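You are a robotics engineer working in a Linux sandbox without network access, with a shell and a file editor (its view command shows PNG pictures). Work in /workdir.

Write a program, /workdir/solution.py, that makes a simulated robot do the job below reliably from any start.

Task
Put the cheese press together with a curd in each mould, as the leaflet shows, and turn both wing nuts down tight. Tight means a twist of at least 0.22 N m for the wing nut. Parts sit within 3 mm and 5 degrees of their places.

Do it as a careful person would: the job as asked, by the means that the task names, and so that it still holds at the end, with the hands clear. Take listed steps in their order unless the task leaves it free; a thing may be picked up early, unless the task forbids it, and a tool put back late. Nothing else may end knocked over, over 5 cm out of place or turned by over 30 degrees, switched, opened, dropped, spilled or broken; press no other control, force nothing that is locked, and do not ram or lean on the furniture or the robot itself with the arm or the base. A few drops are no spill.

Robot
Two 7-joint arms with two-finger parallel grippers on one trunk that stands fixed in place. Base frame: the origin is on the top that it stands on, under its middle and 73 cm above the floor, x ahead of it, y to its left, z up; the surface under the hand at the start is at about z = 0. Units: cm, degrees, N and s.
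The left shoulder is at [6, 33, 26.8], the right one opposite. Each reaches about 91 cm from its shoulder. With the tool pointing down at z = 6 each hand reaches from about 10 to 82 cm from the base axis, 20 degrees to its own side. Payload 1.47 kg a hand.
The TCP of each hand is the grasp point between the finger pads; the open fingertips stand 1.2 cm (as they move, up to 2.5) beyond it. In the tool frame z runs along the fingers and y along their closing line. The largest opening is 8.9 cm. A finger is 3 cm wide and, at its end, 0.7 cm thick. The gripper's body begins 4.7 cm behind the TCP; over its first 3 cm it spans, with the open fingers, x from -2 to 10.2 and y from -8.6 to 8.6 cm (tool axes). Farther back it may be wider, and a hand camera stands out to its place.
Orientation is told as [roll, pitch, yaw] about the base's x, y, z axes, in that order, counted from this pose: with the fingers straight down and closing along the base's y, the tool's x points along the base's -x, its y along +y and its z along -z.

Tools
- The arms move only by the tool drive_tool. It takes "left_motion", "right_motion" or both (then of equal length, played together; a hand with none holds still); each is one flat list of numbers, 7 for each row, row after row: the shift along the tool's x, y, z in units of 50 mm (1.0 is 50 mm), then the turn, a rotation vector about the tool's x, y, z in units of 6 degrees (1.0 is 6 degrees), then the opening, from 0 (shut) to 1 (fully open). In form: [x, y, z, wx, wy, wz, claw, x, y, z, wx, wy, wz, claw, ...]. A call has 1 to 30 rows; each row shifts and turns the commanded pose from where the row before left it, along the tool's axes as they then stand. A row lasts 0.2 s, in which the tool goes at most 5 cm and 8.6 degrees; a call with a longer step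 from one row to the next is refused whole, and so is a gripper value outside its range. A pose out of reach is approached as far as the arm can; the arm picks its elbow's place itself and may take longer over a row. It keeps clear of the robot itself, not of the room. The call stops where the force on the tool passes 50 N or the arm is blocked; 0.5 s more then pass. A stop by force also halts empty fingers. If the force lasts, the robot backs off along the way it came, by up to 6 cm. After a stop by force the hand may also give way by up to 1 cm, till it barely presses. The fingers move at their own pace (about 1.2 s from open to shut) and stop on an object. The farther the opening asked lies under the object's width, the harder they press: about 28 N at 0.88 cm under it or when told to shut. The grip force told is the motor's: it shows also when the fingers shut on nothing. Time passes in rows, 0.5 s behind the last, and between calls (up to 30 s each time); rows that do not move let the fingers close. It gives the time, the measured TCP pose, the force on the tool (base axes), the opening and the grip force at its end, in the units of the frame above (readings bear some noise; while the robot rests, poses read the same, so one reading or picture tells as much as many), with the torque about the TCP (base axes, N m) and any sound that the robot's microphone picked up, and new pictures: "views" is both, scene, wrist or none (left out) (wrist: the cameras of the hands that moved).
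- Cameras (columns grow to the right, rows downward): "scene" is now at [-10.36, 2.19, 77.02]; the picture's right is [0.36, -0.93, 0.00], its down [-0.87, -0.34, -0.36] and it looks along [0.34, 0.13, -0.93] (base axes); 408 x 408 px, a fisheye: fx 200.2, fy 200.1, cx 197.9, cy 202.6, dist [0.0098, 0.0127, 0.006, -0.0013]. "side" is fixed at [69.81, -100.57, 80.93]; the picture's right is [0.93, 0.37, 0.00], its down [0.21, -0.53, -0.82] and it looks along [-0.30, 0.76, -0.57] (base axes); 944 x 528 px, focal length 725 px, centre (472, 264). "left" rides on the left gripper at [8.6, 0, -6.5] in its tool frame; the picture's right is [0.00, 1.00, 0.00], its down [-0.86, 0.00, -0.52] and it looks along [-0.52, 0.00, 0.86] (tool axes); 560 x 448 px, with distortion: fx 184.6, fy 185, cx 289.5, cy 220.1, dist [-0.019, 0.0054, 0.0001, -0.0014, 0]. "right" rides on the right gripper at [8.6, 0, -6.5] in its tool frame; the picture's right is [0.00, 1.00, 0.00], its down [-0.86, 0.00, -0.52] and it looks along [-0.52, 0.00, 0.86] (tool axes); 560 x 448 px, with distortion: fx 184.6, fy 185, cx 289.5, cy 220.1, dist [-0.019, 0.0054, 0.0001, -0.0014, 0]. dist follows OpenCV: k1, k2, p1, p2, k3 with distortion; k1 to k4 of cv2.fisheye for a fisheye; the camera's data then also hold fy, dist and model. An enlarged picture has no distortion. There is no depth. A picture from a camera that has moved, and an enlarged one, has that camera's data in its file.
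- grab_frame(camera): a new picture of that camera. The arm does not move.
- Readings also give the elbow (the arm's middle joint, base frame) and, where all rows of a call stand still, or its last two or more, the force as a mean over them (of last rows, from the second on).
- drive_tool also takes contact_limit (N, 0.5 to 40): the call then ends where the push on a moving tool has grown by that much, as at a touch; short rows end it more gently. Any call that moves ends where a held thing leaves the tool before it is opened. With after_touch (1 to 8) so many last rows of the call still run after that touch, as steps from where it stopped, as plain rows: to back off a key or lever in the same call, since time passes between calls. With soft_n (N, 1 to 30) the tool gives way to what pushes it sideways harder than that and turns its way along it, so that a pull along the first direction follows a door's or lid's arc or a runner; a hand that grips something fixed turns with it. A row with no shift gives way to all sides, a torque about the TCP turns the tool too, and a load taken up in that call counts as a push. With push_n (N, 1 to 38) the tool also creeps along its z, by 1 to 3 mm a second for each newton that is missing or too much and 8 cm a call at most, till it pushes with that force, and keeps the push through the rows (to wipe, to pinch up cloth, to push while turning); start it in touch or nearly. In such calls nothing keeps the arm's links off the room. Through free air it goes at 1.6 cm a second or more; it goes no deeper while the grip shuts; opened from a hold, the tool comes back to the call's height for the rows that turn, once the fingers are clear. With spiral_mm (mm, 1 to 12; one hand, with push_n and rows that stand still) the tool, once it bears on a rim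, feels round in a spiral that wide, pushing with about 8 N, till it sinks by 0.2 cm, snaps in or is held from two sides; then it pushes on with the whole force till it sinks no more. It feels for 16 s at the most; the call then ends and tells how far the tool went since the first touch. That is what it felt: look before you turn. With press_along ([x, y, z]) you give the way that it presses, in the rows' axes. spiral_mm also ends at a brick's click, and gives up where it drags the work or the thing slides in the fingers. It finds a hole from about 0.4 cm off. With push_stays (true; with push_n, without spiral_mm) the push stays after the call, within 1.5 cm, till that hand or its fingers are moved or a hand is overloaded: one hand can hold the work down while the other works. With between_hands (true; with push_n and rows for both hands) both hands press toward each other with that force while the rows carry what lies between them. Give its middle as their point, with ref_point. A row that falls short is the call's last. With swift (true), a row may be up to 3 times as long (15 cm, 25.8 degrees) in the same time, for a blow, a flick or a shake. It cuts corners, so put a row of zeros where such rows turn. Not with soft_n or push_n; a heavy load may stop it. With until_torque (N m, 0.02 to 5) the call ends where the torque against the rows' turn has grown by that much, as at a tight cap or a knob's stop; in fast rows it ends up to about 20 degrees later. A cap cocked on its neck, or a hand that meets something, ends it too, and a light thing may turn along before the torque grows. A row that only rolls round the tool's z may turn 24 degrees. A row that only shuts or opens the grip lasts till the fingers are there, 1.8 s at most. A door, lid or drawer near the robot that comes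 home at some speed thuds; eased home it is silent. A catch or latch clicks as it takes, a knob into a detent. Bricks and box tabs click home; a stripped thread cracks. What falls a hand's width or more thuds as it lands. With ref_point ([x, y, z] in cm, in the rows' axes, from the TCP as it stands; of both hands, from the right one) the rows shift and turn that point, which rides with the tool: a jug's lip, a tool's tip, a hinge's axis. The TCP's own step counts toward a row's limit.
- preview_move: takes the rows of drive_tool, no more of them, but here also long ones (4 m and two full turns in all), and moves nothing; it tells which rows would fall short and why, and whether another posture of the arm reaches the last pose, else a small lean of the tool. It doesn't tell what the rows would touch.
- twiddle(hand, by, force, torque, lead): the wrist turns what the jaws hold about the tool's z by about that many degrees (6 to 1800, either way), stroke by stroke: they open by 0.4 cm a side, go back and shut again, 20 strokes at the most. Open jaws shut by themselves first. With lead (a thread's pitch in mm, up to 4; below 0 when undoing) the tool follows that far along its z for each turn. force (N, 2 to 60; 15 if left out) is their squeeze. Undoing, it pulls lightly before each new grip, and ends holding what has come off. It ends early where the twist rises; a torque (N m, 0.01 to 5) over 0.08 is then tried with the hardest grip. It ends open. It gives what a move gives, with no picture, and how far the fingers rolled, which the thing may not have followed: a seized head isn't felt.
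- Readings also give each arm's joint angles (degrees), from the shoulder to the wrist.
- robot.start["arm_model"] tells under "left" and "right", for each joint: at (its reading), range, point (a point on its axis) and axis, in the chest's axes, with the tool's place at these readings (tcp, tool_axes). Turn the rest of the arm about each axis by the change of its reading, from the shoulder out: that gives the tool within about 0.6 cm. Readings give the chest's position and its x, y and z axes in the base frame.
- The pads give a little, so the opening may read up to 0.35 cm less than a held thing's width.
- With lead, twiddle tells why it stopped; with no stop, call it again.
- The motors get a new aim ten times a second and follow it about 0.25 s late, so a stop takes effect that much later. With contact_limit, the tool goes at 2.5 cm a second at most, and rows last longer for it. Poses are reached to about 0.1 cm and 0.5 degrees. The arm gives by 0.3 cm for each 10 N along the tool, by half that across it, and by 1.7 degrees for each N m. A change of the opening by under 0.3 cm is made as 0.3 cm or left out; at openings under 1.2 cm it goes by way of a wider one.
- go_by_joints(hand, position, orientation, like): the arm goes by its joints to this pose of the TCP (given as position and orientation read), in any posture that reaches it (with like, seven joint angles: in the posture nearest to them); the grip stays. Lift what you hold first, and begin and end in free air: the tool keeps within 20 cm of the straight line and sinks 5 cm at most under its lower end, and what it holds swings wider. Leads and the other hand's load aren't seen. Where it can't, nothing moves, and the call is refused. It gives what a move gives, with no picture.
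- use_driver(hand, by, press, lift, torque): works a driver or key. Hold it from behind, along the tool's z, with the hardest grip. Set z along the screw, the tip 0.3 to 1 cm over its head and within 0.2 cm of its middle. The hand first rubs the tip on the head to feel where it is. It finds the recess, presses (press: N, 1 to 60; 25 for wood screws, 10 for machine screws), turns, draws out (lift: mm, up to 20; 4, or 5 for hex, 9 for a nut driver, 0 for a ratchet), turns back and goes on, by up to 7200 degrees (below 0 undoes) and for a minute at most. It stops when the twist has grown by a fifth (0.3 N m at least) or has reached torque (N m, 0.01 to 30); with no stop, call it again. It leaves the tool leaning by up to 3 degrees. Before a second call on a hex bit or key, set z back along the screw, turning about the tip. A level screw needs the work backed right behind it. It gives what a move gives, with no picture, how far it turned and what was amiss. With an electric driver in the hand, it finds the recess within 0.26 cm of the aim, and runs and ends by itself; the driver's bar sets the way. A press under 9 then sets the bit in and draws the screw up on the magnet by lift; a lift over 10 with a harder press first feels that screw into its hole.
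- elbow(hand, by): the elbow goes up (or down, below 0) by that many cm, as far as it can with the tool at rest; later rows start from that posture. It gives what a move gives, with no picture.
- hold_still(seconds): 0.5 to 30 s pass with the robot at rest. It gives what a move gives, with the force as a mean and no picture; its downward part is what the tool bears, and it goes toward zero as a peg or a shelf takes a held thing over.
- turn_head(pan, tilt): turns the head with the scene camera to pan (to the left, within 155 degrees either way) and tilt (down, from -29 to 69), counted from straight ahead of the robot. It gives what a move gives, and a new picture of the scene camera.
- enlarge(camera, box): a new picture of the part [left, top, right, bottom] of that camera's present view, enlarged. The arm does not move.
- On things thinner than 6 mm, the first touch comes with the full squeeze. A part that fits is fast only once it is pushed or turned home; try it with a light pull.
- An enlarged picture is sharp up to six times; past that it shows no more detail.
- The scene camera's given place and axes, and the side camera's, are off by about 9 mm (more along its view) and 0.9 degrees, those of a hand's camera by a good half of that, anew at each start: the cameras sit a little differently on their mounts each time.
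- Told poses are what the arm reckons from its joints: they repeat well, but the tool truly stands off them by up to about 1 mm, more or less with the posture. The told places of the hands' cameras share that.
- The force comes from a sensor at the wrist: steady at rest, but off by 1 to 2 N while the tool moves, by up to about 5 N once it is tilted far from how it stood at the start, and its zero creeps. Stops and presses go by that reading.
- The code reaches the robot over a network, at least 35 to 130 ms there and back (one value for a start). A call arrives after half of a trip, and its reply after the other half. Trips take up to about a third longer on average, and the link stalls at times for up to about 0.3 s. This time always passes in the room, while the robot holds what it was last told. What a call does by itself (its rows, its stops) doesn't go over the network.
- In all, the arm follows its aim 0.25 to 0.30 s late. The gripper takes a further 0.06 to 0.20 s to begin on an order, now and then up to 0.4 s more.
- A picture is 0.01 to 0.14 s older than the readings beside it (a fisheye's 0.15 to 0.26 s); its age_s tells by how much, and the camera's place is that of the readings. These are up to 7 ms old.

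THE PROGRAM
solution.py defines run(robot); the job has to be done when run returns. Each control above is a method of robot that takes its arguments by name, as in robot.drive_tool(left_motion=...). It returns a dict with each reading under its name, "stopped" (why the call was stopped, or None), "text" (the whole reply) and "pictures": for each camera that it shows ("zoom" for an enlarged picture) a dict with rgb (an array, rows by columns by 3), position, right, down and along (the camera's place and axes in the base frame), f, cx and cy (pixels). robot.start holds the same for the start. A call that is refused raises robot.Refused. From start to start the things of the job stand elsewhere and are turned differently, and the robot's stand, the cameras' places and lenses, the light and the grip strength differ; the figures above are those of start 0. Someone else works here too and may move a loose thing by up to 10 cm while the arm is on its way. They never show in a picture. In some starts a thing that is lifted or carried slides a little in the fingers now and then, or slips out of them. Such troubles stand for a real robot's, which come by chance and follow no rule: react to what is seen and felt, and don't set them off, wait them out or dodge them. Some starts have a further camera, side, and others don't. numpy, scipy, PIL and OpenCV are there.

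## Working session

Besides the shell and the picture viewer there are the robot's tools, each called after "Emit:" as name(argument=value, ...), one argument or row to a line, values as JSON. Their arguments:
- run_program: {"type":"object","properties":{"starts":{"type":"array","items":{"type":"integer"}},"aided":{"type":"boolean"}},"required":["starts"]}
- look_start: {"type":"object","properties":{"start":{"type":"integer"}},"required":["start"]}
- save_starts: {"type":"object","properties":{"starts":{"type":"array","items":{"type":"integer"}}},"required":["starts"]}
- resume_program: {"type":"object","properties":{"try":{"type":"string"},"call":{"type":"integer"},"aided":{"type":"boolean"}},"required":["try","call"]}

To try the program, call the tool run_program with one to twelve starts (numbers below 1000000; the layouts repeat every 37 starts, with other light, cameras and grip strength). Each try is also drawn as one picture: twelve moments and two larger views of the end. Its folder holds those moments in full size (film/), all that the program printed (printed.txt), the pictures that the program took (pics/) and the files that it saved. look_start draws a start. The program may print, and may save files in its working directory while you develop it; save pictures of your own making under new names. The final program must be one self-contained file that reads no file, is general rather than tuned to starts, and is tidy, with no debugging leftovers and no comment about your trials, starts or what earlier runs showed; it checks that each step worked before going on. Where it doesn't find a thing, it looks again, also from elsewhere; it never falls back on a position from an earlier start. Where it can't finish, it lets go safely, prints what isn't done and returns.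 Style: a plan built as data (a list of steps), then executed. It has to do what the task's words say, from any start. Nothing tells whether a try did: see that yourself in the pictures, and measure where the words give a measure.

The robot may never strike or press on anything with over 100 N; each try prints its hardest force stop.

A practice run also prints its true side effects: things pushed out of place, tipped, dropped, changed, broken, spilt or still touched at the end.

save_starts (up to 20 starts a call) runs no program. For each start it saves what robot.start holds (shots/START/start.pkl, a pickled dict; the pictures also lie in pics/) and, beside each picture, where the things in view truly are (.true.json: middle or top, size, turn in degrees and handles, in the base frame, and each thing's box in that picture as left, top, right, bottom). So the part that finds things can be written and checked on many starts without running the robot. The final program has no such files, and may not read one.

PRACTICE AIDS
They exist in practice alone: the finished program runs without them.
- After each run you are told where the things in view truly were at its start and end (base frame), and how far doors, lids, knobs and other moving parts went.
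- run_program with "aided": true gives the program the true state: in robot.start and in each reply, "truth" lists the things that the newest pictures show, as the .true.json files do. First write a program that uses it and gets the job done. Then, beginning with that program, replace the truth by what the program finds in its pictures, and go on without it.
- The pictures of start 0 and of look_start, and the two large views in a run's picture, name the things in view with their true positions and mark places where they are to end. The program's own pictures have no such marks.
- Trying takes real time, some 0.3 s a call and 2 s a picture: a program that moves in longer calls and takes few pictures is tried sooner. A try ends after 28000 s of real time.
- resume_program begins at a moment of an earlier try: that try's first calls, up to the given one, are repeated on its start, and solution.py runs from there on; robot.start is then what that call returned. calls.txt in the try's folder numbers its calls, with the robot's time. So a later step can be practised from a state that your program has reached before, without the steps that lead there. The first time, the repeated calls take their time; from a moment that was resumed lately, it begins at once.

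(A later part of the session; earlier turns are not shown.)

```bash
cd /workdir; cat src/e_arm.py src/f_grasp.py
```

```text
# ---------------------------------------------------------------- arms

class Trouble(Exception):
    """Something did not go as planned; the step may be tried again."""


class Lost(Trouble):
    """A thing has to be looked for, first near the place where it was last known."""

    def __init__(self, message, thing):
        super().__init__(message)
        self.kind, self.place = thing.kind, thing.middle


class Link:
    """The robot, and its newest readings."""

    def __init__(self, robot):
        self.robot, self.reply = robot, robot.start

    def call(self, control, **arguments):
        try:
            self.reply = getattr(self.robot, control)(**arguments)
        except self.robot.Refused as refusal:
            raise Trouble(f"{control} was refused: {refusal}") from refusal
        return self.reply["stopped"]


class Arm:
    """One arm with its gripper and camera.

    Its moves are laid out in coordinates of its own: distance and bearing from the shoulder, height,
    the tool's swing from the vertical (two numbers) and the wrist's twist.
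    """

    TWIST_LIMIT = 155

    def __init__(self, link, name):
        self.link, self.name = link, name
        self.side = 1 if name == "left" else -1
        self.shoulder = np.array([6, 33 * self.side, 26.8])
        self.correction = np.eye(4)
        self.lens = link.robot.start["pictures"][name]
        self.bias = View(self.lens, self.correction, self.side).tool[:3, 3] - self.read("position")
        self.aim, self.claw = self.pose, FULL_OPENING
        self.rest = self.frame(np.array([32, 55 * self.side, 38, 0, 0, 35 * self.side]))

    def read(self, what):
        return np.array(self.link.reply[f"{self.name}_{what}"], float)

    @property
    def pose(self):
        axes = Rotation.from_euler("xyz", self.read("orientation"), degrees=True).as_matrix() @ DOWN
        return pose(self.read("position") + self.bias, axes)

    @property
    def twist(self):
        return self.coordinates(self.aim)[5]

    def coordinates(self, frame):
        away = frame[:2, 3] - self.shoulder[:2]
        tilt = swing(Z, -frame[:3, 2])
        twist = wrap(heading(turn(-tilt) @ frame[:3, 0]) - heading(away))
        return np.array([np.hypot(*away), heading(away), frame[2, 3], tilt[0], tilt[1], twist])

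    def frame(self, coordinates):
        distance, bearing, height, *tilt, twist = coordinates
        place = self.shoulder * [1, 1, 0] + turn(Z * bearing) @ X * distance + Z * height
        return pose(place, turn([*tilt, 0]) @ turn(Z * (bearing + twist + 180)) @ DOWN)

    def between(self, start, end, step, turn_step=8.0):
        """The poses that lead from one pose to another; a long way bends round the shoulder."""
        first, last = self.coordinates(start), self.coordinates(end)
        if abs(first[5]) > self.TWIST_LIMIT + 10:
            wrist = self.side * self.read("joint angles")[6]
            first[5] = wrist + wrap(first[5] - wrist)
        if abs(last[5]) > self.TWIST_LIMIT + 10:
            last[5] = first[5] + wrap(last[5] - first[5])
        straight = np.linalg.norm(end[:3, 3] - start[:3, 3]) < 12

        def sample(count):
            shares = np.arange(count + 1) / count
            frames = np.array([self.frame(first + share * (last - first)) for share in shares])
            if straight:
                frames[:, :3, 3] = start[:3, 3] + np.outer(shares, end[:3, 3] - start[:3, 3])
            return frames

        shifts, turns = np.linalg.norm(differences(sample(10)).reshape(-1, 2, 3), axis=2).max(0)
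        return list(sample(int(np.ceil(10.3 * max(shifts / step, turns / turn_step, 0.01))))[1:])

    def path(self, way, step, turn_step=8.0, pause=1):
        frames = [self.aim]
        for target in way:
            if not np.allclose(target, frames[-1], atol=1e-4):
                frames += [frames[-1]] * pause * (len(frames) > 1) + self.between(frames[-1], target, step, turn_step)
        return frames

    def rows(self, frames, claw):
        steps = differences(np.array(frames)) / [5, 5, 5, 6, 6, 6]
        return {f"{self.name}_motion": np.c_[steps, np.full(len(steps), claw / FULL_OPENING)].ravel().tolist()}

    def reconciled(self, aim):
        """Rows count from the commanded pose, which is not told. Reckoned from the rows alone, it would drift."""
        error = turn_vector(self.pose[:3, :3] @ aim[:3, :3].T)
        return pose(self.pose[:3, 3], turn(0.3 * error) @ aim[:3, :3])

    def follow(self, frames, **options):
        """Drives along poses that begin with the present aim. Returns whether a touch asked for ended it."""
        for first in range(0, len(frames) - 1, 30):
            piece = frames[first:first + 31]
            stopped = self.link.call("drive_tool", **self.rows(piece, self.claw), **options)
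            short = not alike(piece[-1], self.pose, 1.5, 6)
            self.aim = self.pose if stopped or short or "push_n" in options else self.reconciled(piece[-1])
            if stopped and options and "left the tool" not in stopped:
                return True
            if stopped or short and "push_n" not in options:
                raise Trouble(f"the {self.name} hand did not get there: {stopped or 'it fell short'}")
        return False

    def move(self, *way, step=4.5, **options):
        return self.follow(self.path(way, step), **options)

    def roll(self, angle, step=23.0, **options):
        """Turns about the tool's own axis, clockwise as seen from above. Returns whether a twist ended it."""
        shares = np.linspace(0, 1, 1 + int(np.ceil(abs(angle) / step)))
        return self.follow([self.aim @ spin(Z * angle * share) for share in shares], **options)

    def grip(self, opening):
        self.claw = min(max(opening, 0), FULL_OPENING)
        for _ in range(2):
            with contextlib.suppress(Trouble):
                return self.follow([self.aim] * 2)

    def settle(self):
        """Waits for the fingers to come to rest: on a soft thing they work to and fro at first."""
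        openings = []
        while len(openings) < 4 or np.ptp(openings[-4:]) > 0.13 and len(openings) < 14:
            self.link.call("hold_still", seconds=0.5)
            openings.append(self.read("opening"))

    def untangle(self):
        """Goes to rest by the joints, in the arm's natural posture."""
        angles = Rotation.from_matrix(self.rest[:3, :3] @ DOWN).as_euler("xyz", degrees=True)
        self.link.call("go_by_joints", hand=self.name, position=self.rest[:3, 3].tolist(), orientation=angles.tolist(),
                       like=[-55, -35, 0, 125, 0, 90, 35])
        self.aim = self.pose

    def may_reach(self, frame):
        """A quick test that rules out poses beyond this arm, and those that would stretch it straight."""
        along = frame[:3, 2]
        flange = frame[:3, 3] - 24.7 * along - self.shoulder
        outward = unit(flange * [1, 1, 0])
        wrist = flange - 7.6 * unit(outward - along * (outward @ along))
        distance, bearing, *_, twist = self.coordinates(frame)
        return (abs(twist) <= self.TWIST_LIMIT and np.hypot(*flange[:2]) > 17 and np.linalg.norm(wrist) < 62.5
                and distance > 8 and abs(bearing) < 125)

    def reaches(self, *way):
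        if not all(map(self.may_reach, way)):
            return False
        for coarseness in (1, 2, 4, 8):
            frames = self.path(way, 8 * coarseness, 20 * coarseness, pause=0)
            if len(frames) <= 31:
                break
        try:
            return len(frames) < 2 or "fall short" not in self.link.robot.preview_move(**self.rows(frames, self.claw))["text"]
        except self.link.robot.Refused:
            return False

    def viewpoint(self, target, bearing, down, distance, above=15):
        """The tool pose that has the camera look at a target, which then shows above the picture's middle."""
        axes = turn(Z * bearing) @ turn(Y * (down - 58.9 - above)) @ DOWN
        eye = target - distance * turn(Z * bearing) @ turn(Y * down) @ X
        return pose(eye - axes @ CAMERA[:3, 3], axes)

    def picture(self, points):
        """An enlarged picture that takes in these points, as far as the camera does."""
        local = carry(inverse(self.pose @ CAMERA @ self.correction), points)
        pixels = local[:, :2] / np.maximum(local[:, 2:], 0.5) * self.lens["f"] + [self.lens["cx"], self.lens["cy"]]
        limit = np.array(self.lens["rgb"].shape[1::-1])
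        low, high = np.clip(pixels.min(0), 0, limit), np.clip(pixels.max(0), 0, limit)
        half = limit * np.clip(((high - low) / limit).max() / 2, 1 / 12, 0.49)
        middle = np.clip((low + high) / 2, half, limit - half)
        reply = self.link.robot.enlarge(camera=self.name, box=np.r_[middle - half, middle + half].tolist())
        view = View(reply["pictures"]["zoom"], self.correction, self.side)
        view.hand = [(hand_model(round(float(self.read("opening")), 1))[0], view.tool, 0.12)]
        return view


# ---------------------------------------------------------------- choosing a grasp

STANDOFF = 9.0          # how far behind a grasp the hand stops to look
HOVER = 3.2             # how far above its place a held part is lined up
PUSH = 4.0              # how far a thing is pushed that no hand can take
RELEASE_SLACK = 0.45    # how far each finger opens to let go


def raised(frame, height):
    return pose(Z * height) @ frame


def backed(frame, distance):
    return frame @ pose(-Z * distance)


class Bench:
    """What is known to be on the table."""

    def __init__(self, mat):
        self.mat = Thing(MAT, mat)
        self.fixtures = [Thing(LEAFLET, mat), Thing(MAST, pose()), *(Thing(COLUMN, pose((6, y, 0))) for y in (33, -33))]
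        self.things = []

    def loose(self, kind):
        return [thing for thing in self.things if thing.kind is kind and not thing.placed]

    def missing(self, kind):
        return kind.count - sum(thing.kind is kind for thing in self.things)

    def besides(self, *left_out):
        return [thing for thing in self.things + self.fixtures if thing not in left_out]

    def gap(self, points, room, obstacles):
        """The smallest gap, up to 2 cm, between points that need some room and the obstacles."""
        room = np.broadcast_to(room, points.shape[:-1]).ravel()
        points = points.reshape(-1, 3)
        near_low, near_high = points - room[:, None] - 2, points + room[:, None] + 2
        lowest, highest, smallest = near_low.min(0), near_high.max(0), 2.0
        for thing in obstacles:
            corners = carry(thing.pose, thing.kind.shape.corners)
            low, high = corners.min(0), corners.max(0)
            if (lowest < high).all() and (highest > low).all():
                near = ((near_low < high) & (near_high > low)).all(1)
                smallest = min(smallest, (thing.distance(points[near]) - room[near]).min(initial=2))
        return smallest

    def hand_gap(self, frames, opening, obstacles):
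        """The same for the hand in some poses; below zero also if it would touch the mat or the table."""
        _, points, room = hand_model(round(opening, 1))
        points = np.array([carry(frame, points) for frame in frames])
        if (points[0, :, 2] - room - floor_under(self.mat, points[0])).min() < 0.07:
            return -1.0
        return self.gap(points, room, obstacles)

    def free_spots(self, thing, near):
        """Upright poses on the mat with room all round, the ones nearest a place first."""
        shape, others = thing.kind.shape, self.besides(thing)
        spots = []
        for x, y in itertools.product(np.arange(-38, 39, 2.0), np.arange(-12, 13, 2.0)):
            spot = self.mat.pose @ pose((x, y, MAT_TOP))
            outline = carry(spot, shape.probes[1])
            around = spot[:3, 3] + circle(5, 0.5)
            if floor_under(self.mat, np.r_[outline, around]).all() and self.gap(np.r_[outline, around], 0, others) > 1:
                open_air = min(other.distance(spot[None, :3, 3] + Z)[0] for other in others)
                spots.append((np.linalg.norm(spot[:3, 3] - near) - 3 * min(open_air, 12), spot))
        chosen = []
        for _, spot in sorted(spots, key=lambda entry: entry[0]):
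            if all(np.linalg.norm(spot[:3, 3] - other[:3, 3]) > 7 for other in chosen):
                chosen.append(spot)
        return chosen[:3]


@dataclass
class Goal:
    """Where a part is to go."""
    pose: np.ndarray
    rise: float = 6.0       # it comes down from this far above
    drop: float = 0.6       # it may be let go this far above
    lean: float = 62.0      # the hand may lean this far
    turns: tuple = ()       # the ways in which it may be turned there, if not just those onto itself


def standing(kind, spot):
    """The goal of standing on a spot, facing any way."""
    turns = [spin(Z * angle) for angle in range(0, 360, 15)]
    return Goal(spot, turns=(*turns, *(one @ TILTED for one in turns if kind is NUT)))


@dataclass
class Grasp:
    cost: float
    arm: Arm
    thing: Thing
    pinch: Pinch
    hold: np.ndarray        # the part's pose in the tool frame
    opening: float
    taken: np.ndarray       # the turn onto itself by which the part's pose is counted when it is taken...
    put: np.ndarray         # ... and the turn of the goal by which it is put down
    drop: float
    origin: np.ndarray = None   # where the tool took it

    @property
    def tool(self):
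        """The tool's pose when it closes on the part."""
        return self.thing.pose @ unrolling(self.thing.pose, self.pinch.askew) @ self.taken @ inverse(self.hold)


@functools.cache
def holds(kind):
    """The ways to hold a part, cheapest first: (cost, pinch, the tool's pose in the part's frame)."""
    found = []
    for rank, pinch in enumerate(kind.pinches):
        for pitch in {sign * pitch for pitch in pinch.pitches for sign in (-1, 1)}:
            asides = (0, -pinch.aside, pinch.aside) if 30 < abs(pitch) <= 90 else (0,)
            for (order, depth), about, aside in itertools.product(enumerate(pinch.depths), (0, 180)[:2 - kind.round], asides):
                tool = (pose(pinch.middle) @ spin(pinch.frame) @ spin(Z * about) @ spin(Y * pitch)
                        @ pose(axes=DOWN) @ pose((aside, 0, depth - fingertip(pinch.width))))
                if kind.shape.distance(carry(tool, hand_model(round(pinch.width + 0.3, 1))[1])).min() > -0.04:
                    found.append((2 * rank + 0.06 * abs(pitch) + 0.6 * order + 0.5 * abs(aside), pinch, tool))
    return sorted(found, key=lambda entry: entry[0])


def symmetries(kind, frame):
    """The turns of a part onto itself that are worth trying, if it stands so."""
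    level = heading(frame[2, :2]) if kind.round and lean(frame) > 2 else 0
    any_way = kind.round and lean(frame) < 60
    turns = [spin(Z * (level + angle)) for angle in range(0, 360, 15 if any_way else 180)]
    if kind.flips and lean(frame) > 45:
        turns += [one @ turned_over(kind) for one in turns]
    return turns


def unrolling(frame, limit):
    """The turn about its z, up to a limit, that makes a lying part's x level."""
    roll = wrap(2 * heading((frame[2, 1], frame[2, 0]))) / 2 if 45 < lean(frame) < 135 else 0
    return spin(-Z * np.clip(roll, -limit, limit))


def posture_cost(arm, tool):
    distance, *_, tilt_x, tilt_y, twist = arm.coordinates(tool)
    folded = max(0, 25 - arm.coordinates(backed(tool, 24.7))[0])
    return 0.03 * np.hypot(tilt_x, tilt_y) + 0.6 * (twist / 150) ** 4 + (max(0, distance - 40) / 16) ** 2 + (folded / 6) ** 2


def ways_to_take(bench, arms, thing, pinch, tool):
    """For each arm, the ways in which it can close on a part with this hold: (cost, symmetry, opening)."""
    ways, others = {arm: [] for arm in arms}, bench.besides(thing)
    for symmetry in symmetries(thing.kind, thing.pose):
        at = thing.pose @ unrolling(thing.pose, pinch.askew) @ symmetry @ tool
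        able = [arm for arm in arms if lean(at) > 118 and arm.may_reach(at) and arm.may_reach(backed(at, STANDOFF))]
        if not able or bench.hand_gap([at], pinch.width, others) < 0.05:
            continue
        for slack in (0.9, 0.5):
            opening = min(pinch.width + 2 * slack, FULL_OPENING)
            approach = [backed(at, distance) for distance in (0, 1.2, 3, 6, STANDOFF)]
            gap = bench.hand_gap(approach, opening, others)
            if gap > 0.15 and bench.hand_gap(approach[:2], opening, [thing]) > 0.1:
                # Cloths and other clutter lie beside the mat, so the hand keeps to it where it can.
                off_mat = max(0, MAT.shape.distance(carry(inverse(bench.mat.pose), backed(at, 2)[:3, 3]) * [1, 1, 0]))
                cost = 2 * max(0, 1.2 - gap) + 0.9 - slack + 2 * abs(at[2, 1]) + 0.4 * off_mat
                for arm in able:
                    ways[arm].append((cost + posture_cost(arm, at), symmetry, opening))
                break
    return ways


def ways_to_put(bench, arms, thing, pinch, tool, goal):
    """For each arm, the ways in which it can leave a part at a goal: (cost, symmetry, drop)."""
    ways, others = {arm: [] for arm in arms}, bench.besides(thing)
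    opening = min(pinch.width + 2 * RELEASE_SLACK, FULL_OPENING)
    for symmetry in goal.turns or symmetries(thing.kind, goal.pose):
        at = goal.pose @ symmetry @ tool
        able = [arm for arm in arms if lean(at) > 180 - goal.lean and arm.may_reach(at) and arm.may_reach(raised(at, goal.rise))]
        if not able or bench.hand_gap([raised(at, goal.drop)], opening, others) < 0.12:
            continue
        drop = next((drop for drop in np.r_[np.arange(0, goal.drop, 0.15), goal.drop]
                     if all(bench.hand_gap([raised(at, drop)], width, others) > 0.12 for width in (pinch.width, opening))), None)
        if drop is not None:
            gap = bench.hand_gap([raised(at, drop + up) for up in (1.2, 3, 5, 7.5, 10, 13)], opening, others)
            for arm in able if gap > 0.2 else ():
                cost = posture_cost(arm, at) + 2 * max(0, 1.2 - gap) + 0.4 * drop + 30 * (1 - abs(symmetry[2, 2]))
                ways[arm].append((cost, symmetry, drop))
    return ways


def on_its_side(kind, spot, bearing, roll=0):
    """A part laid on a spot, with its top toward a bearing."""
    frame = pose(spot[:3, 3], turn(Z * (bearing + 90)) @ turn(X * 90) @ turn(Z * roll)) @ pose(-kind.shape.middle)
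    return raised(frame, spot[2, 3] - carry(frame, kind.shape.corners)[:, 2].min())


def grasps(bench, arms, thing, goal):
    """Grasps that bring a thing to a goal without a collision, cheapest first."""
    found = []
    for base_cost, pinch, tool in holds(thing.kind):
        found.sort(key=lambda grasp: grasp.cost)
        while found and found[0].cost < base_cost + 2.5:
            yield found.pop(0)
        takes = ways_to_take(bench, arms, thing, pinch, tool)
        able = [arm for arm in arms if takes[arm]]
        puts = ways_to_put(bench, able, thing, pinch, tool, goal) if able else {}
        for arm in able:
            pairs = []
            for (take_cost, taken, opening), (put_cost, put, drop) in itertools.product(takes[arm], puts[arm]):
                twist = wrap(heading((thing.pose @ taken)[:3, 1]) - heading((goal.pose @ put)[:3, 1]))
                pairs.append(Grasp(base_cost + take_cost + put_cost + abs(twist) / 400, arm, thing, pinch,
                                   inverse(tool), opening, taken, put, drop))
            found += sorted(pairs, key=lambda grasp: grasp.cost)[:12:4]
    yield from sorted(found, key=lambda grasp: grasp.cost)


def pushes(bench, arms, thing):
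    """Ways to push a thing into the open with the shut fingers: (cost, arm, the tool's first pose, its last)."""
    shape, others = thing.kind.shape, bench.besides(thing)
    body = carry(thing.pose, np.r_[shape.corners, shape.probes[2]])
    on_mat = body[:, 2].min() > MAT_TOP / 2
    for bearing in range(0, 360, 15):
        along, across = (turn(Z * bearing) @ axis for axis in (X, Y))
        past_edge = (np.abs(carry(inverse(bench.mat.pose), body + PUSH * along))[:, :2] - MAT_HALF).max(1)
        room = -past_edge.max() if on_mat else past_edge.min()
        gap = bench.gap(body + np.outer((PUSH / 2, PUSH), along)[:, None], 0, others)
        if room < 0 or gap < 0.2 or past_edge.mean() > 6:
            continue
        behind = thing.middle + along * (((body - thing.middle) @ along).min() - 1.4)
        track = behind + np.outer(np.linspace(0, PUSH + 0.75, 6), along)
        swept = track + np.array([1.6 * across, -1.6 * across])[:, None] - 0.8 * along
        track[:, 2] = max(floor_under(bench.mat, swept).max() + 0.2, body[:, 2].max() - 1.2) + fingertip(0)
        for arm, side in itertools.product(arms, (-90, 90)):
            frames = [pose(place, turn(Z * (bearing + side)) @ DOWN) for place in track]
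            down = [raised(frames[0], height) for height in (3, 6, STANDOFF)]
            if (arm.may_reach(frames[0]) and arm.may_reach(frames[-1]) and bench.hand_gap(frames + down, 0, others) > 0.3
                    and bench.hand_gap(frames[:1] + down, 0, [thing]) > 0.1):
                breadth = min(np.ptp(body @ across) / np.ptp(body @ along), 3)
                yield posture_cost(arm, frames[0]) - min(room, 3) - gap - 0.5 * breadth, arm, frames[0], frames[-1]
```

```bash
cd /workdir; sed -n 1,360p src/g_work.py
```

```text
# ---------------------------------------------------------------- the work

@dataclass(frozen=True)
class Survey:
    """Look over the table for the base and the parts."""
    name: str


@dataclass(frozen=True)
class Place:
    """Put a part on another one. x and z are its seat in that one's frame; it first meets something entry above."""
    name: str
    kind: Kind
    onto: str
    x: float
    z: float
    entry: float


@dataclass(frozen=True)
class RunDown:
    """Turn a wing nut down its rod until it is close above its washer."""
    name: str
    nut: str


@dataclass(frozen=True)
class Tighten:
    """Turn the wing nuts until each takes a twist (N m)."""
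    name: str
    nuts: tuple
    twist: float


def levelled(frame, height):
    return pose((*frame[:2, 3], height), turn(Z * heading(frame[:3, 0])))


def sits(step, seat, frame):
    """Whether a part in this pose is down in its seat."""
    offset = np.abs(carry(inverse(seat), frame[:3, 3])[:2]).max()
    askew = 0 if step.kind.round or step.kind is NUT else abs(wrap(2 * heading(seat[:3, :3].T @ frame[:3, 0])) / 2)
    corners = step.kind.shape.corners
    height = (carry(frame, corners) - carry(seat, corners))[:, 2].max()
    return offset < min(0.9, 0.75 * step.entry) and height < min(0.55, 0.6 * step.entry) and max(lean(frame), askew) < 7


class Worker:
    def __init__(self, robot, plan):
        self.link, self.plan = Link(robot), plan
        self.arms = [Arm(self.link, name) for name in ("left", "right")]
        self.bench = None
        self.built = {}         # the name of each step that is done, and its part
        self.held = None
        self.failed = []        # (arm, tool pose) of the grasps that the hand did not get to

    def undone(self):
        return [step for step in self.plan if step.name not in self.built]

    def perform(self, step):
        {Survey: self.get_bearings, Place: self.place, RunDown: self.run_down, Tighten: self.tighten}[type(step)](step)

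    # ------------------------------------------------------------ getting about

    def travel(self, arm, end):
        """Goes up, across at the lowest height that clears everything, and down."""
        other = self.arms[arm is self.arms[0]]
        if end is not arm.rest:
            self.park(other)
        _, points, room = hand_model(round(arm.claw, 1))
        obstacles = [Thing(IDLE_HAND, pose(other.aim[:3, 3])), *self.bench.besides()]
        if self.held:
            shape = self.held.thing.kind.shape
            load = carry(self.held.hold, np.r_[shape.corners, shape.points])
            points, room = np.r_[points, load], np.r_[room, np.full(len(load), 0.3)]
            obstacles.remove(self.held.thing)
        far = np.linalg.norm(end[:2, 3] - arm.aim[:2, 3]) > 12
        height = min(arm.aim[2, 3], end[2, 3])
        while height < 48:
            up, over = (raised(frame, max(0, height - frame[2, 3])) for frame in (arm.aim, end))
            swept = np.array([carry(frame, points) for frame in [up, *arm.between(up, over, 3, 10)]])
            if (not far or swept[..., 2].min() > 9) and self.bench.gap(swept, room, obstacles) > 1.5:
                if arm.reaches(up, over, end):
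                    arm.move(up, over, end)
                    return
                height += 6
            height += 2
        raise Trouble(f"the {arm.name} hand has no free way")

    def park(self, arm):
        if np.linalg.norm(arm.aim[:3, 3] - arm.rest[:3, 3]) > 3:
            arm.claw = FULL_OPENING
            try:
                self.travel(arm, arm.rest)
            except Trouble:
                arm.untangle()
            if abs(arm.read("joint angles")[2]) > 35:
                arm.untangle()

    def nearest_arm(self, place):
        return min(self.arms, key=lambda arm: np.linalg.norm(place - arm.shoulder))

    # ------------------------------------------------------------ looking

    def look_round(self, arm, target, twists, distance=42):
        """Pictures of a place from several sides."""
        views, arm.claw = [], FULL_OPENING
        for number, twist in enumerate(twists):
            bearing = heading(target - arm.shoulder) + 180 + twist * arm.side
            for down in (52, 62, 72, 85)[2 * (number % 2):]:
                station = arm.viewpoint(target, bearing, down, distance)
                try:
                    if arm.may_reach(station):
                        self.travel(arm, station)
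                        views.append(arm.picture(carry(station @ CAMERA, [(-0.76, -1, 1), (0.76, 0.18, 1)])))
                        break
                except Trouble:
                    continue
        return views

    def find_the_mat(self):
        for arm in self.arms:
            arm.move(raised(arm.aim, max(0, 34 - arm.aim[2, 3])))
        for arm in self.arms:
            arm.untangle()
        views = []
        for arm, x, y in [(arm, x, y) for x, y in ((35, 15), (25, 45), (45, 0)) for arm in self.arms]:
            station = arm.viewpoint(np.array([x, y * arm.side, 0]), 180, 85, 55, above=20)
            if arm.reaches(station):
                arm.move(station)
                views.append(arm.picture(carry(station @ CAMERA, [(-1.5, -1.2, 1), (1.5, 0.2, 1)])))
                mat = find_mat(views)
                if mat is not None and arm is self.arms[0]:
                    return mat
                arm.move(arm.rest)
                if mat is not None:
                    return mat
        raise Trouble("the mat is not to be seen")

    def survey(self):
        """Looks over the whole table: each arm at its own end of the mat and at the middle."""
        views = []
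        for arm in self.arms:
            middle = self.bench.mat.pose[:3, 3] + [-2, 0, 2]
            end = middle + self.bench.mat.pose[:3, 0] * 29 * arm.side
            views += self.look_round(arm, end, (-140, -70, 0, 70, 140)) + self.look_round(arm, middle, (140, 50, -50, -140))
        return views

    def get_bearings(self, step):
        """Finds the mat, the base and the parts, and learns how the cameras sit."""
        self.built = {}
        self.bench = bench = Bench(self.find_the_mat())
        bench.things = [Thing(Kind("unknown", Shape([slab(50, 25, 20)])), bench.mat.pose)]
        views = self.survey()
        bench.things = []
        own = {arm: [view for view in views if view.side == arm.side] for arm in self.arms}
        for arm in self.arms:
            arm.correction = calibrate(own[arm])
            for view in own[arm]:
                view.correct(arm.correction)
        self.update(views, bench.mat.pose[:3, 3], (22, 22), (BASE,))
        if not bench.things:
            raise Trouble("the base is not to be seen")
        base = bench.things[0]
        # Seen from above, a camera's height on its mount stays in doubt. The base, flat on the mat, settles it.
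        for arm in self.arms:
            seen = fit_edges(BASE.shape, base.pose, own[arm], play=(1, 1, 1, 0.05, 0.05, 2)).pose
            note("level", arm.name, seen[:3, 3], arm.correction[:3, 3])  # dev
            arm.correction = inverse(CAMERA) @ pose(Z * np.clip(seen[2, 3] - MAT_TOP, -0.6, 0.6)) @ CAMERA @ arm.correction
            for view in own[arm]:
                view.correct(arm.correction)
        base.pose = fit_edges(BASE.shape, pose((*base.pose[:2, 3], MAT_TOP), turn(Z * heading(base.pose[:3, 0]))), views,
                              play=(1, 1, 0.001, 0.001, 0.001, 2)).pose
        base.placed, self.built["base"] = True, base
        bench.mat.pose[:] = fit_edges(MAT.shape, bench.mat.pose, views, as_obstacles([base]),
                                      play=(2, 2, 0.001, 0.001, 0.001, 2), reach=2).pose
        self.update(views, bench.mat.pose[:3, 3] - 4 * X, (30, 57))
        self.built[step.name] = base

    def update(self, views, middle, half, kinds=PARTS, top=10):
        """Checks the things in a region against new pictures, and searches it for the missing ones."""
        bench = self.bench
        if self.built and len(best_views(views, self.built["base"].middle)) > 1:
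            base = self.built["base"]
            fit = examine(BASE, base.pose, views, bench.besides(base), play=(1, 1, 0.05, 0.01, 0.01, 5), reach=1.2)
            note("  base", differences(np.array([base.pose, fit.pose]))[0], fit.support, fit.count)  # dev
            if fit.support > 0.55 and fit.count > 150:
                self.follow_press(base, fit.pose)
        for thing in [thing for thing in bench.things if thing.kind is not BASE]:
            if (np.abs(thing.middle - middle)[:2] < half).all() and len(best_views(views, thing.middle)) > 1:
                fit = examine(thing.kind, thing.pose, views, bench.besides(thing), reach=0.4)
                note("  recheck", thing.kind.name, thing.placed, fit.support, fit.colour, fit.count)  # dev
                if fit.count > 40 and (fit.close_trust < 0.3 if thing.placed else fit.trust < 0.5):
                    self.forget(thing)
                elif fit.trust > 0.5 and not thing.placed:
                    thing.pose = tidy(thing.kind, fit.pose, bench.mat)
        for step in self.open_seats():
            if bench.missing(step.kind):
                fit = examine(step.kind, self.seat(step), views, bench.besides(), play=(0.4, 0.4, 0.1, 1, 1, 3), reach=0.8)
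                note("  seat", step.name, fit.support, fit.colour, fit.count)  # dev
                if fit.count > 30 and fit.close_trust > 0.62:
                    bench.things.append(Thing(step.kind, fit.pose))
        kinds = [kind for kind in kinds if bench.missing(kind)]
        if kinds and views:
            hull = Hull(views, [*(middle[:2] - half), 0.2], [*(middle[:2] + half), top],
                        {kind.colour for kind in kinds}, bench.besides())
            for kind in kinds:
                bench.things += detect(kind, bench.missing(kind), hull, views, bench.mat, bench.besides())
        for step in self.open_seats():
            for thing in bench.loose(step.kind):
                if step.name not in self.built and sits(step, self.seat(step), thing.pose):
                    self.count_in(step, thing)
        note("things", [(t.kind.name, t.middle.round(1).tolist(), round(lean(t.pose))) for t in bench.things if not t.placed])  # dev

    def open_seats(self):
        """The steps whose places stand ready; a part that fell may have come to rest in one."""
        return [step for step in self.undone() if isinstance(step, Place) and step.onto in self.built]

    def count_in(self, step, thing):
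        height = self.seat(step)[2, 3]
        thing.pose = levelled(thing.pose, min(height, thing.pose[2, 3]) if thing.kind is NUT else height)
        thing.placed, self.built[step.name] = True, thing

    def forget(self, thing):
        self.bench.things = [other for other in self.bench.things if other is not thing]
        self.built = {name: other for name, other in self.built.items() if other is not thing}

    def search(self, place, kind):
        """Looks round a place for a thing that is not where it was, and failing that everywhere."""
        target = np.array([*place[:2], 3])
        self.update(self.look_round(self.nearest_arm(target), target, (-130, -45, 45, 130)), target, (24, 24), top=24)
        if self.bench.missing(kind):
            self.update(self.survey(), self.bench.mat.pose[:3, 3] - 4 * X, (38, 64), top=14)

    def close_look(self, arm, *things, margin=1.5):
        """A picture of some (shape, pose) pairs."""
        corners = np.vstack([carry(frame, shape.corners) for shape, frame in things])
        return arm.picture(np.vstack([corners + margin * axis for axis in (X, Y, -X, -Y)]))

    def refit(self, thing, view, play, reach=0.4):
        fit = examine(thing.kind, thing.pose, [view], self.bench.besides(thing), play=play, reach=reach)
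        note("refit", thing.kind.name, differences(np.array([thing.pose, fit.pose]))[0], fit.support, fit.colour, fit.count)  # dev
        SHOW(view, thing.kind, fit.pose, "placed" if thing.placed else "loose")  # dev
        return fit

    def inspect(self, arm, thing):
        """Measures a loose thing from close by."""
        sway = 0.01 if lean(thing.pose) < 0.01 else 9
        view = self.close_look(arm, (thing.kind.shape, thing.pose))
        fit = self.refit(thing, view, (0.5, 0.5, 0.05, sway, sway, 5), 0.6)
        if fit.close_trust < 0.5:
            self.forget(thing)
            raise Lost(f"the {thing.kind.name} is no longer where it was", thing)
        thing.pose = tidy(thing.kind, fit.pose, self.bench.mat)

    # ------------------------------------------------------------ taking and putting

    def choose(self, things, goal):
        """The best grasp for any of these things that an arm can carry through, or None."""
        streams = [grasps(self.bench, self.arms, thing, goal) for thing in things]
        untried = (grasp for grasp in heapq.merge(*streams, key=lambda grasp: grasp.cost)
                   if not any(arm is grasp.arm and alike(tool, grasp.tool, 1.5, 25) for arm, tool in self.failed))
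        for grasp in itertools.islice(untried, 14):
            take, put = grasp.tool, goal.pose @ grasp.put @ inverse(grasp.hold)
            self.park(self.arms[grasp.arm is self.arms[0]])
            if grasp.arm.reaches(backed(take, STANDOFF), take, raised(take, 12), raised(put, goal.rise), put):
                note("grasp", grasp.arm.name, grasp.thing.kind.name, grasp.cost, grasp.arm.coordinates(take), grasp.arm.coordinates(put), grasp.hold[:3, 3], grasp.opening, grasp.drop)  # dev
                return grasp
        return None

    def take(self, grasp):
        arm, thing, width, planned = grasp.arm, grasp.thing, grasp.pinch.width, grasp.tool
        arm.claw = FULL_OPENING
        self.failed.append((arm, planned))
        self.travel(arm, backed(planned, STANDOFF))
        self.failed.pop()
        self.inspect(arm, thing)
        tool = grasp.tool
        if not alike(tool, planned, 0.7, 30) or self.bench.hand_gap([raised(tool, 0.12)], grasp.opening, self.bench.besides(thing)) < -0.1:
            raise Trouble(f"the {thing.kind.name} has shifted")
        arm.claw = grasp.opening
        arm.move(backed(tool, STANDOFF - 2), backed(tool, 6), step=0.8)
        touched = arm.move(tool, step=0.5, contact_limit=7)
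        if touched and np.linalg.norm(arm.aim[:3, 3] - tool[:3, 3]) > 0.35:
            self.failed.append((arm, tool))
            arm.move(backed(arm.aim, STANDOFF), step=2)
            raise Lost(f"the fingers met something beside the {thing.kind.name}", thing)
        if grasp.pinch.scoops:
            self.feel_for_surface(grasp)
        arm.grip(width - grasp.pinch.squeeze)
        if thing.kind.squeezed:
            arm.settle()
        note("gripped", touched, arm.read("opening"), arm.read("finger_force"), arm.read("force"), arm.read("moment"))  # dev
        if not self.holding(grasp):
            arm.grip(grasp.opening)
            arm.move(backed(arm.aim, STANDOFF), step=2)
            raise Lost(f"the fingers missed the {thing.kind.name}", thing)
        rolled = inverse(unrolling(thing.pose, grasp.pinch.askew))
        self.held, grasp.hold, grasp.put, grasp.origin = grasp, grasp.hold @ rolled, grasp.put @ rolled, arm.aim
        arm.move(raised(arm.aim, 1.5), step=0.6)
        arm.move(raised(arm.aim, 4), step=2)
        self.check_hold(self.close_look(arm, (thing.kind.shape, arm.pose @ grasp.hold)))

    def feel_for_surface(self, grasp):
        """Sets the open hand so that its fingertips, which reach out as they close, will end on the surface."""
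        arm, tool = grasp.arm, grasp.tool
        reach = fingertip(grasp.pinch.width) - fingertip(grasp.opening)
        touched = arm.move(raised(tool, -reach - 0.5), step=0.1, contact_limit=2.5)
        note("surface", touched, (arm.pose - tool)[2, 3] + reach, arm.read("force"))  # dev
        arm.move(raised(arm.aim, reach) if touched else tool)
        grasp.hold = inverse(arm.aim) @ tool @ grasp.hold

    def holding(self, grasp):
        """Whether the fingers press on something of the right width."""
        opening, pinch = grasp.arm.read("opening"), grasp.pinch
        return max(0.12, pinch.width - 0.95) < opening < pinch.width + 0.5 and grasp.arm.read("finger_force") > 1

    def check_hold(self, view):
        """Measures how the part sits between the fingers now.

        A part that is held off its middle sags, but levels again as it lands: so its sag is not counted.
        """
        grasp = self.held
        kind, tool = grasp.thing.kind, view.tool
        kind = replace(kind, shape=kind.squeezed or kind.shape)
        pinch = pose(carry(grasp.hold, grasp.pinch.middle))
        sag = 5 * np.sign(carry(grasp.hold, kind.shape.middle)[1] - pinch[1, 3]) * (abs(grasp.pinch.middle[1]) > 1)
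        slips = [(0, 0), (0.4, 0), (0, 10), (0, -10), (0.9, 0), (0.4, 22), (0.4, -22), (0, 40), (0, -40)]
        best, to_beat = None, 0.45
        for (slide, angle), droop in itertools.product(slips, {0.6 * sag, 1.4 * sag}):
            guess = tool @ pose(Z * slide) @ pinch @ spin((droop, angle, 0)) @ inverse(pinch) @ grasp.hold
            fit = examine(kind, guess, [view], self.bench.besides(grasp.thing), axes=tool[:3, :3],
                          pivot=grasp.pinch.middle, play=(0.2, 0.1, 0.08, 0.7 + abs(sag), 3, 1), reach=0.4)
            note("hold", slide, droop, angle, differences(np.array([pinch, inverse(tool) @ fit.pose @ inverse(grasp.hold) @ pinch]))[0], fit.support, fit.colour, fit.count, grasp.arm.read("opening"), grasp.arm.read("finger_force"))  # dev
            if fit.close_trust > to_beat:
                best, to_beat = fit.pose, fit.close_trust + 0.06
            if to_beat > 0.7:
                break
        SHOW(view, kind, tool @ grasp.hold if best is None else best, "held")  # dev
        if best is None or not self.holding(grasp):
            raise Trouble(f"the {kind.name} is not as it should be between the fingers")
        slip = inverse(tool @ pinch) @ best @ inverse(grasp.hold) @ pinch
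        grasp.thing.pose = best
        grasp.hold = pinch @ pose(slip[:3, 3], turn(turn_vector(slip[:3, :3]) * [not sag, 1, 1])) @ inverse(pinch) @ grasp.hold

    def let_go(self, arm):
        """Opens the fingers and rises clear of the part."""
        grasp, self.held = self.held, None
        arm.grip(grasp.pinch.width + 2 * RELEASE_SLACK)
        finger_under_it = abs(arm.aim[2, 1]) > 0.15
        arm.move(backed(arm.aim, 3) if finger_under_it else raised(arm.aim, 3), step=1)
        arm.move(raised(arm.aim, 6), step=3)

    def lower(self, arm, end, entry, firm):
        """Goes straight down to a pose, slowly where the part enters and where it lands. Returns what is left."""
        height = arm.aim[2, 3] - end[2, 3]
        frames = [arm.aim]
        while height > -0.3 * firm + 1e-6:
```

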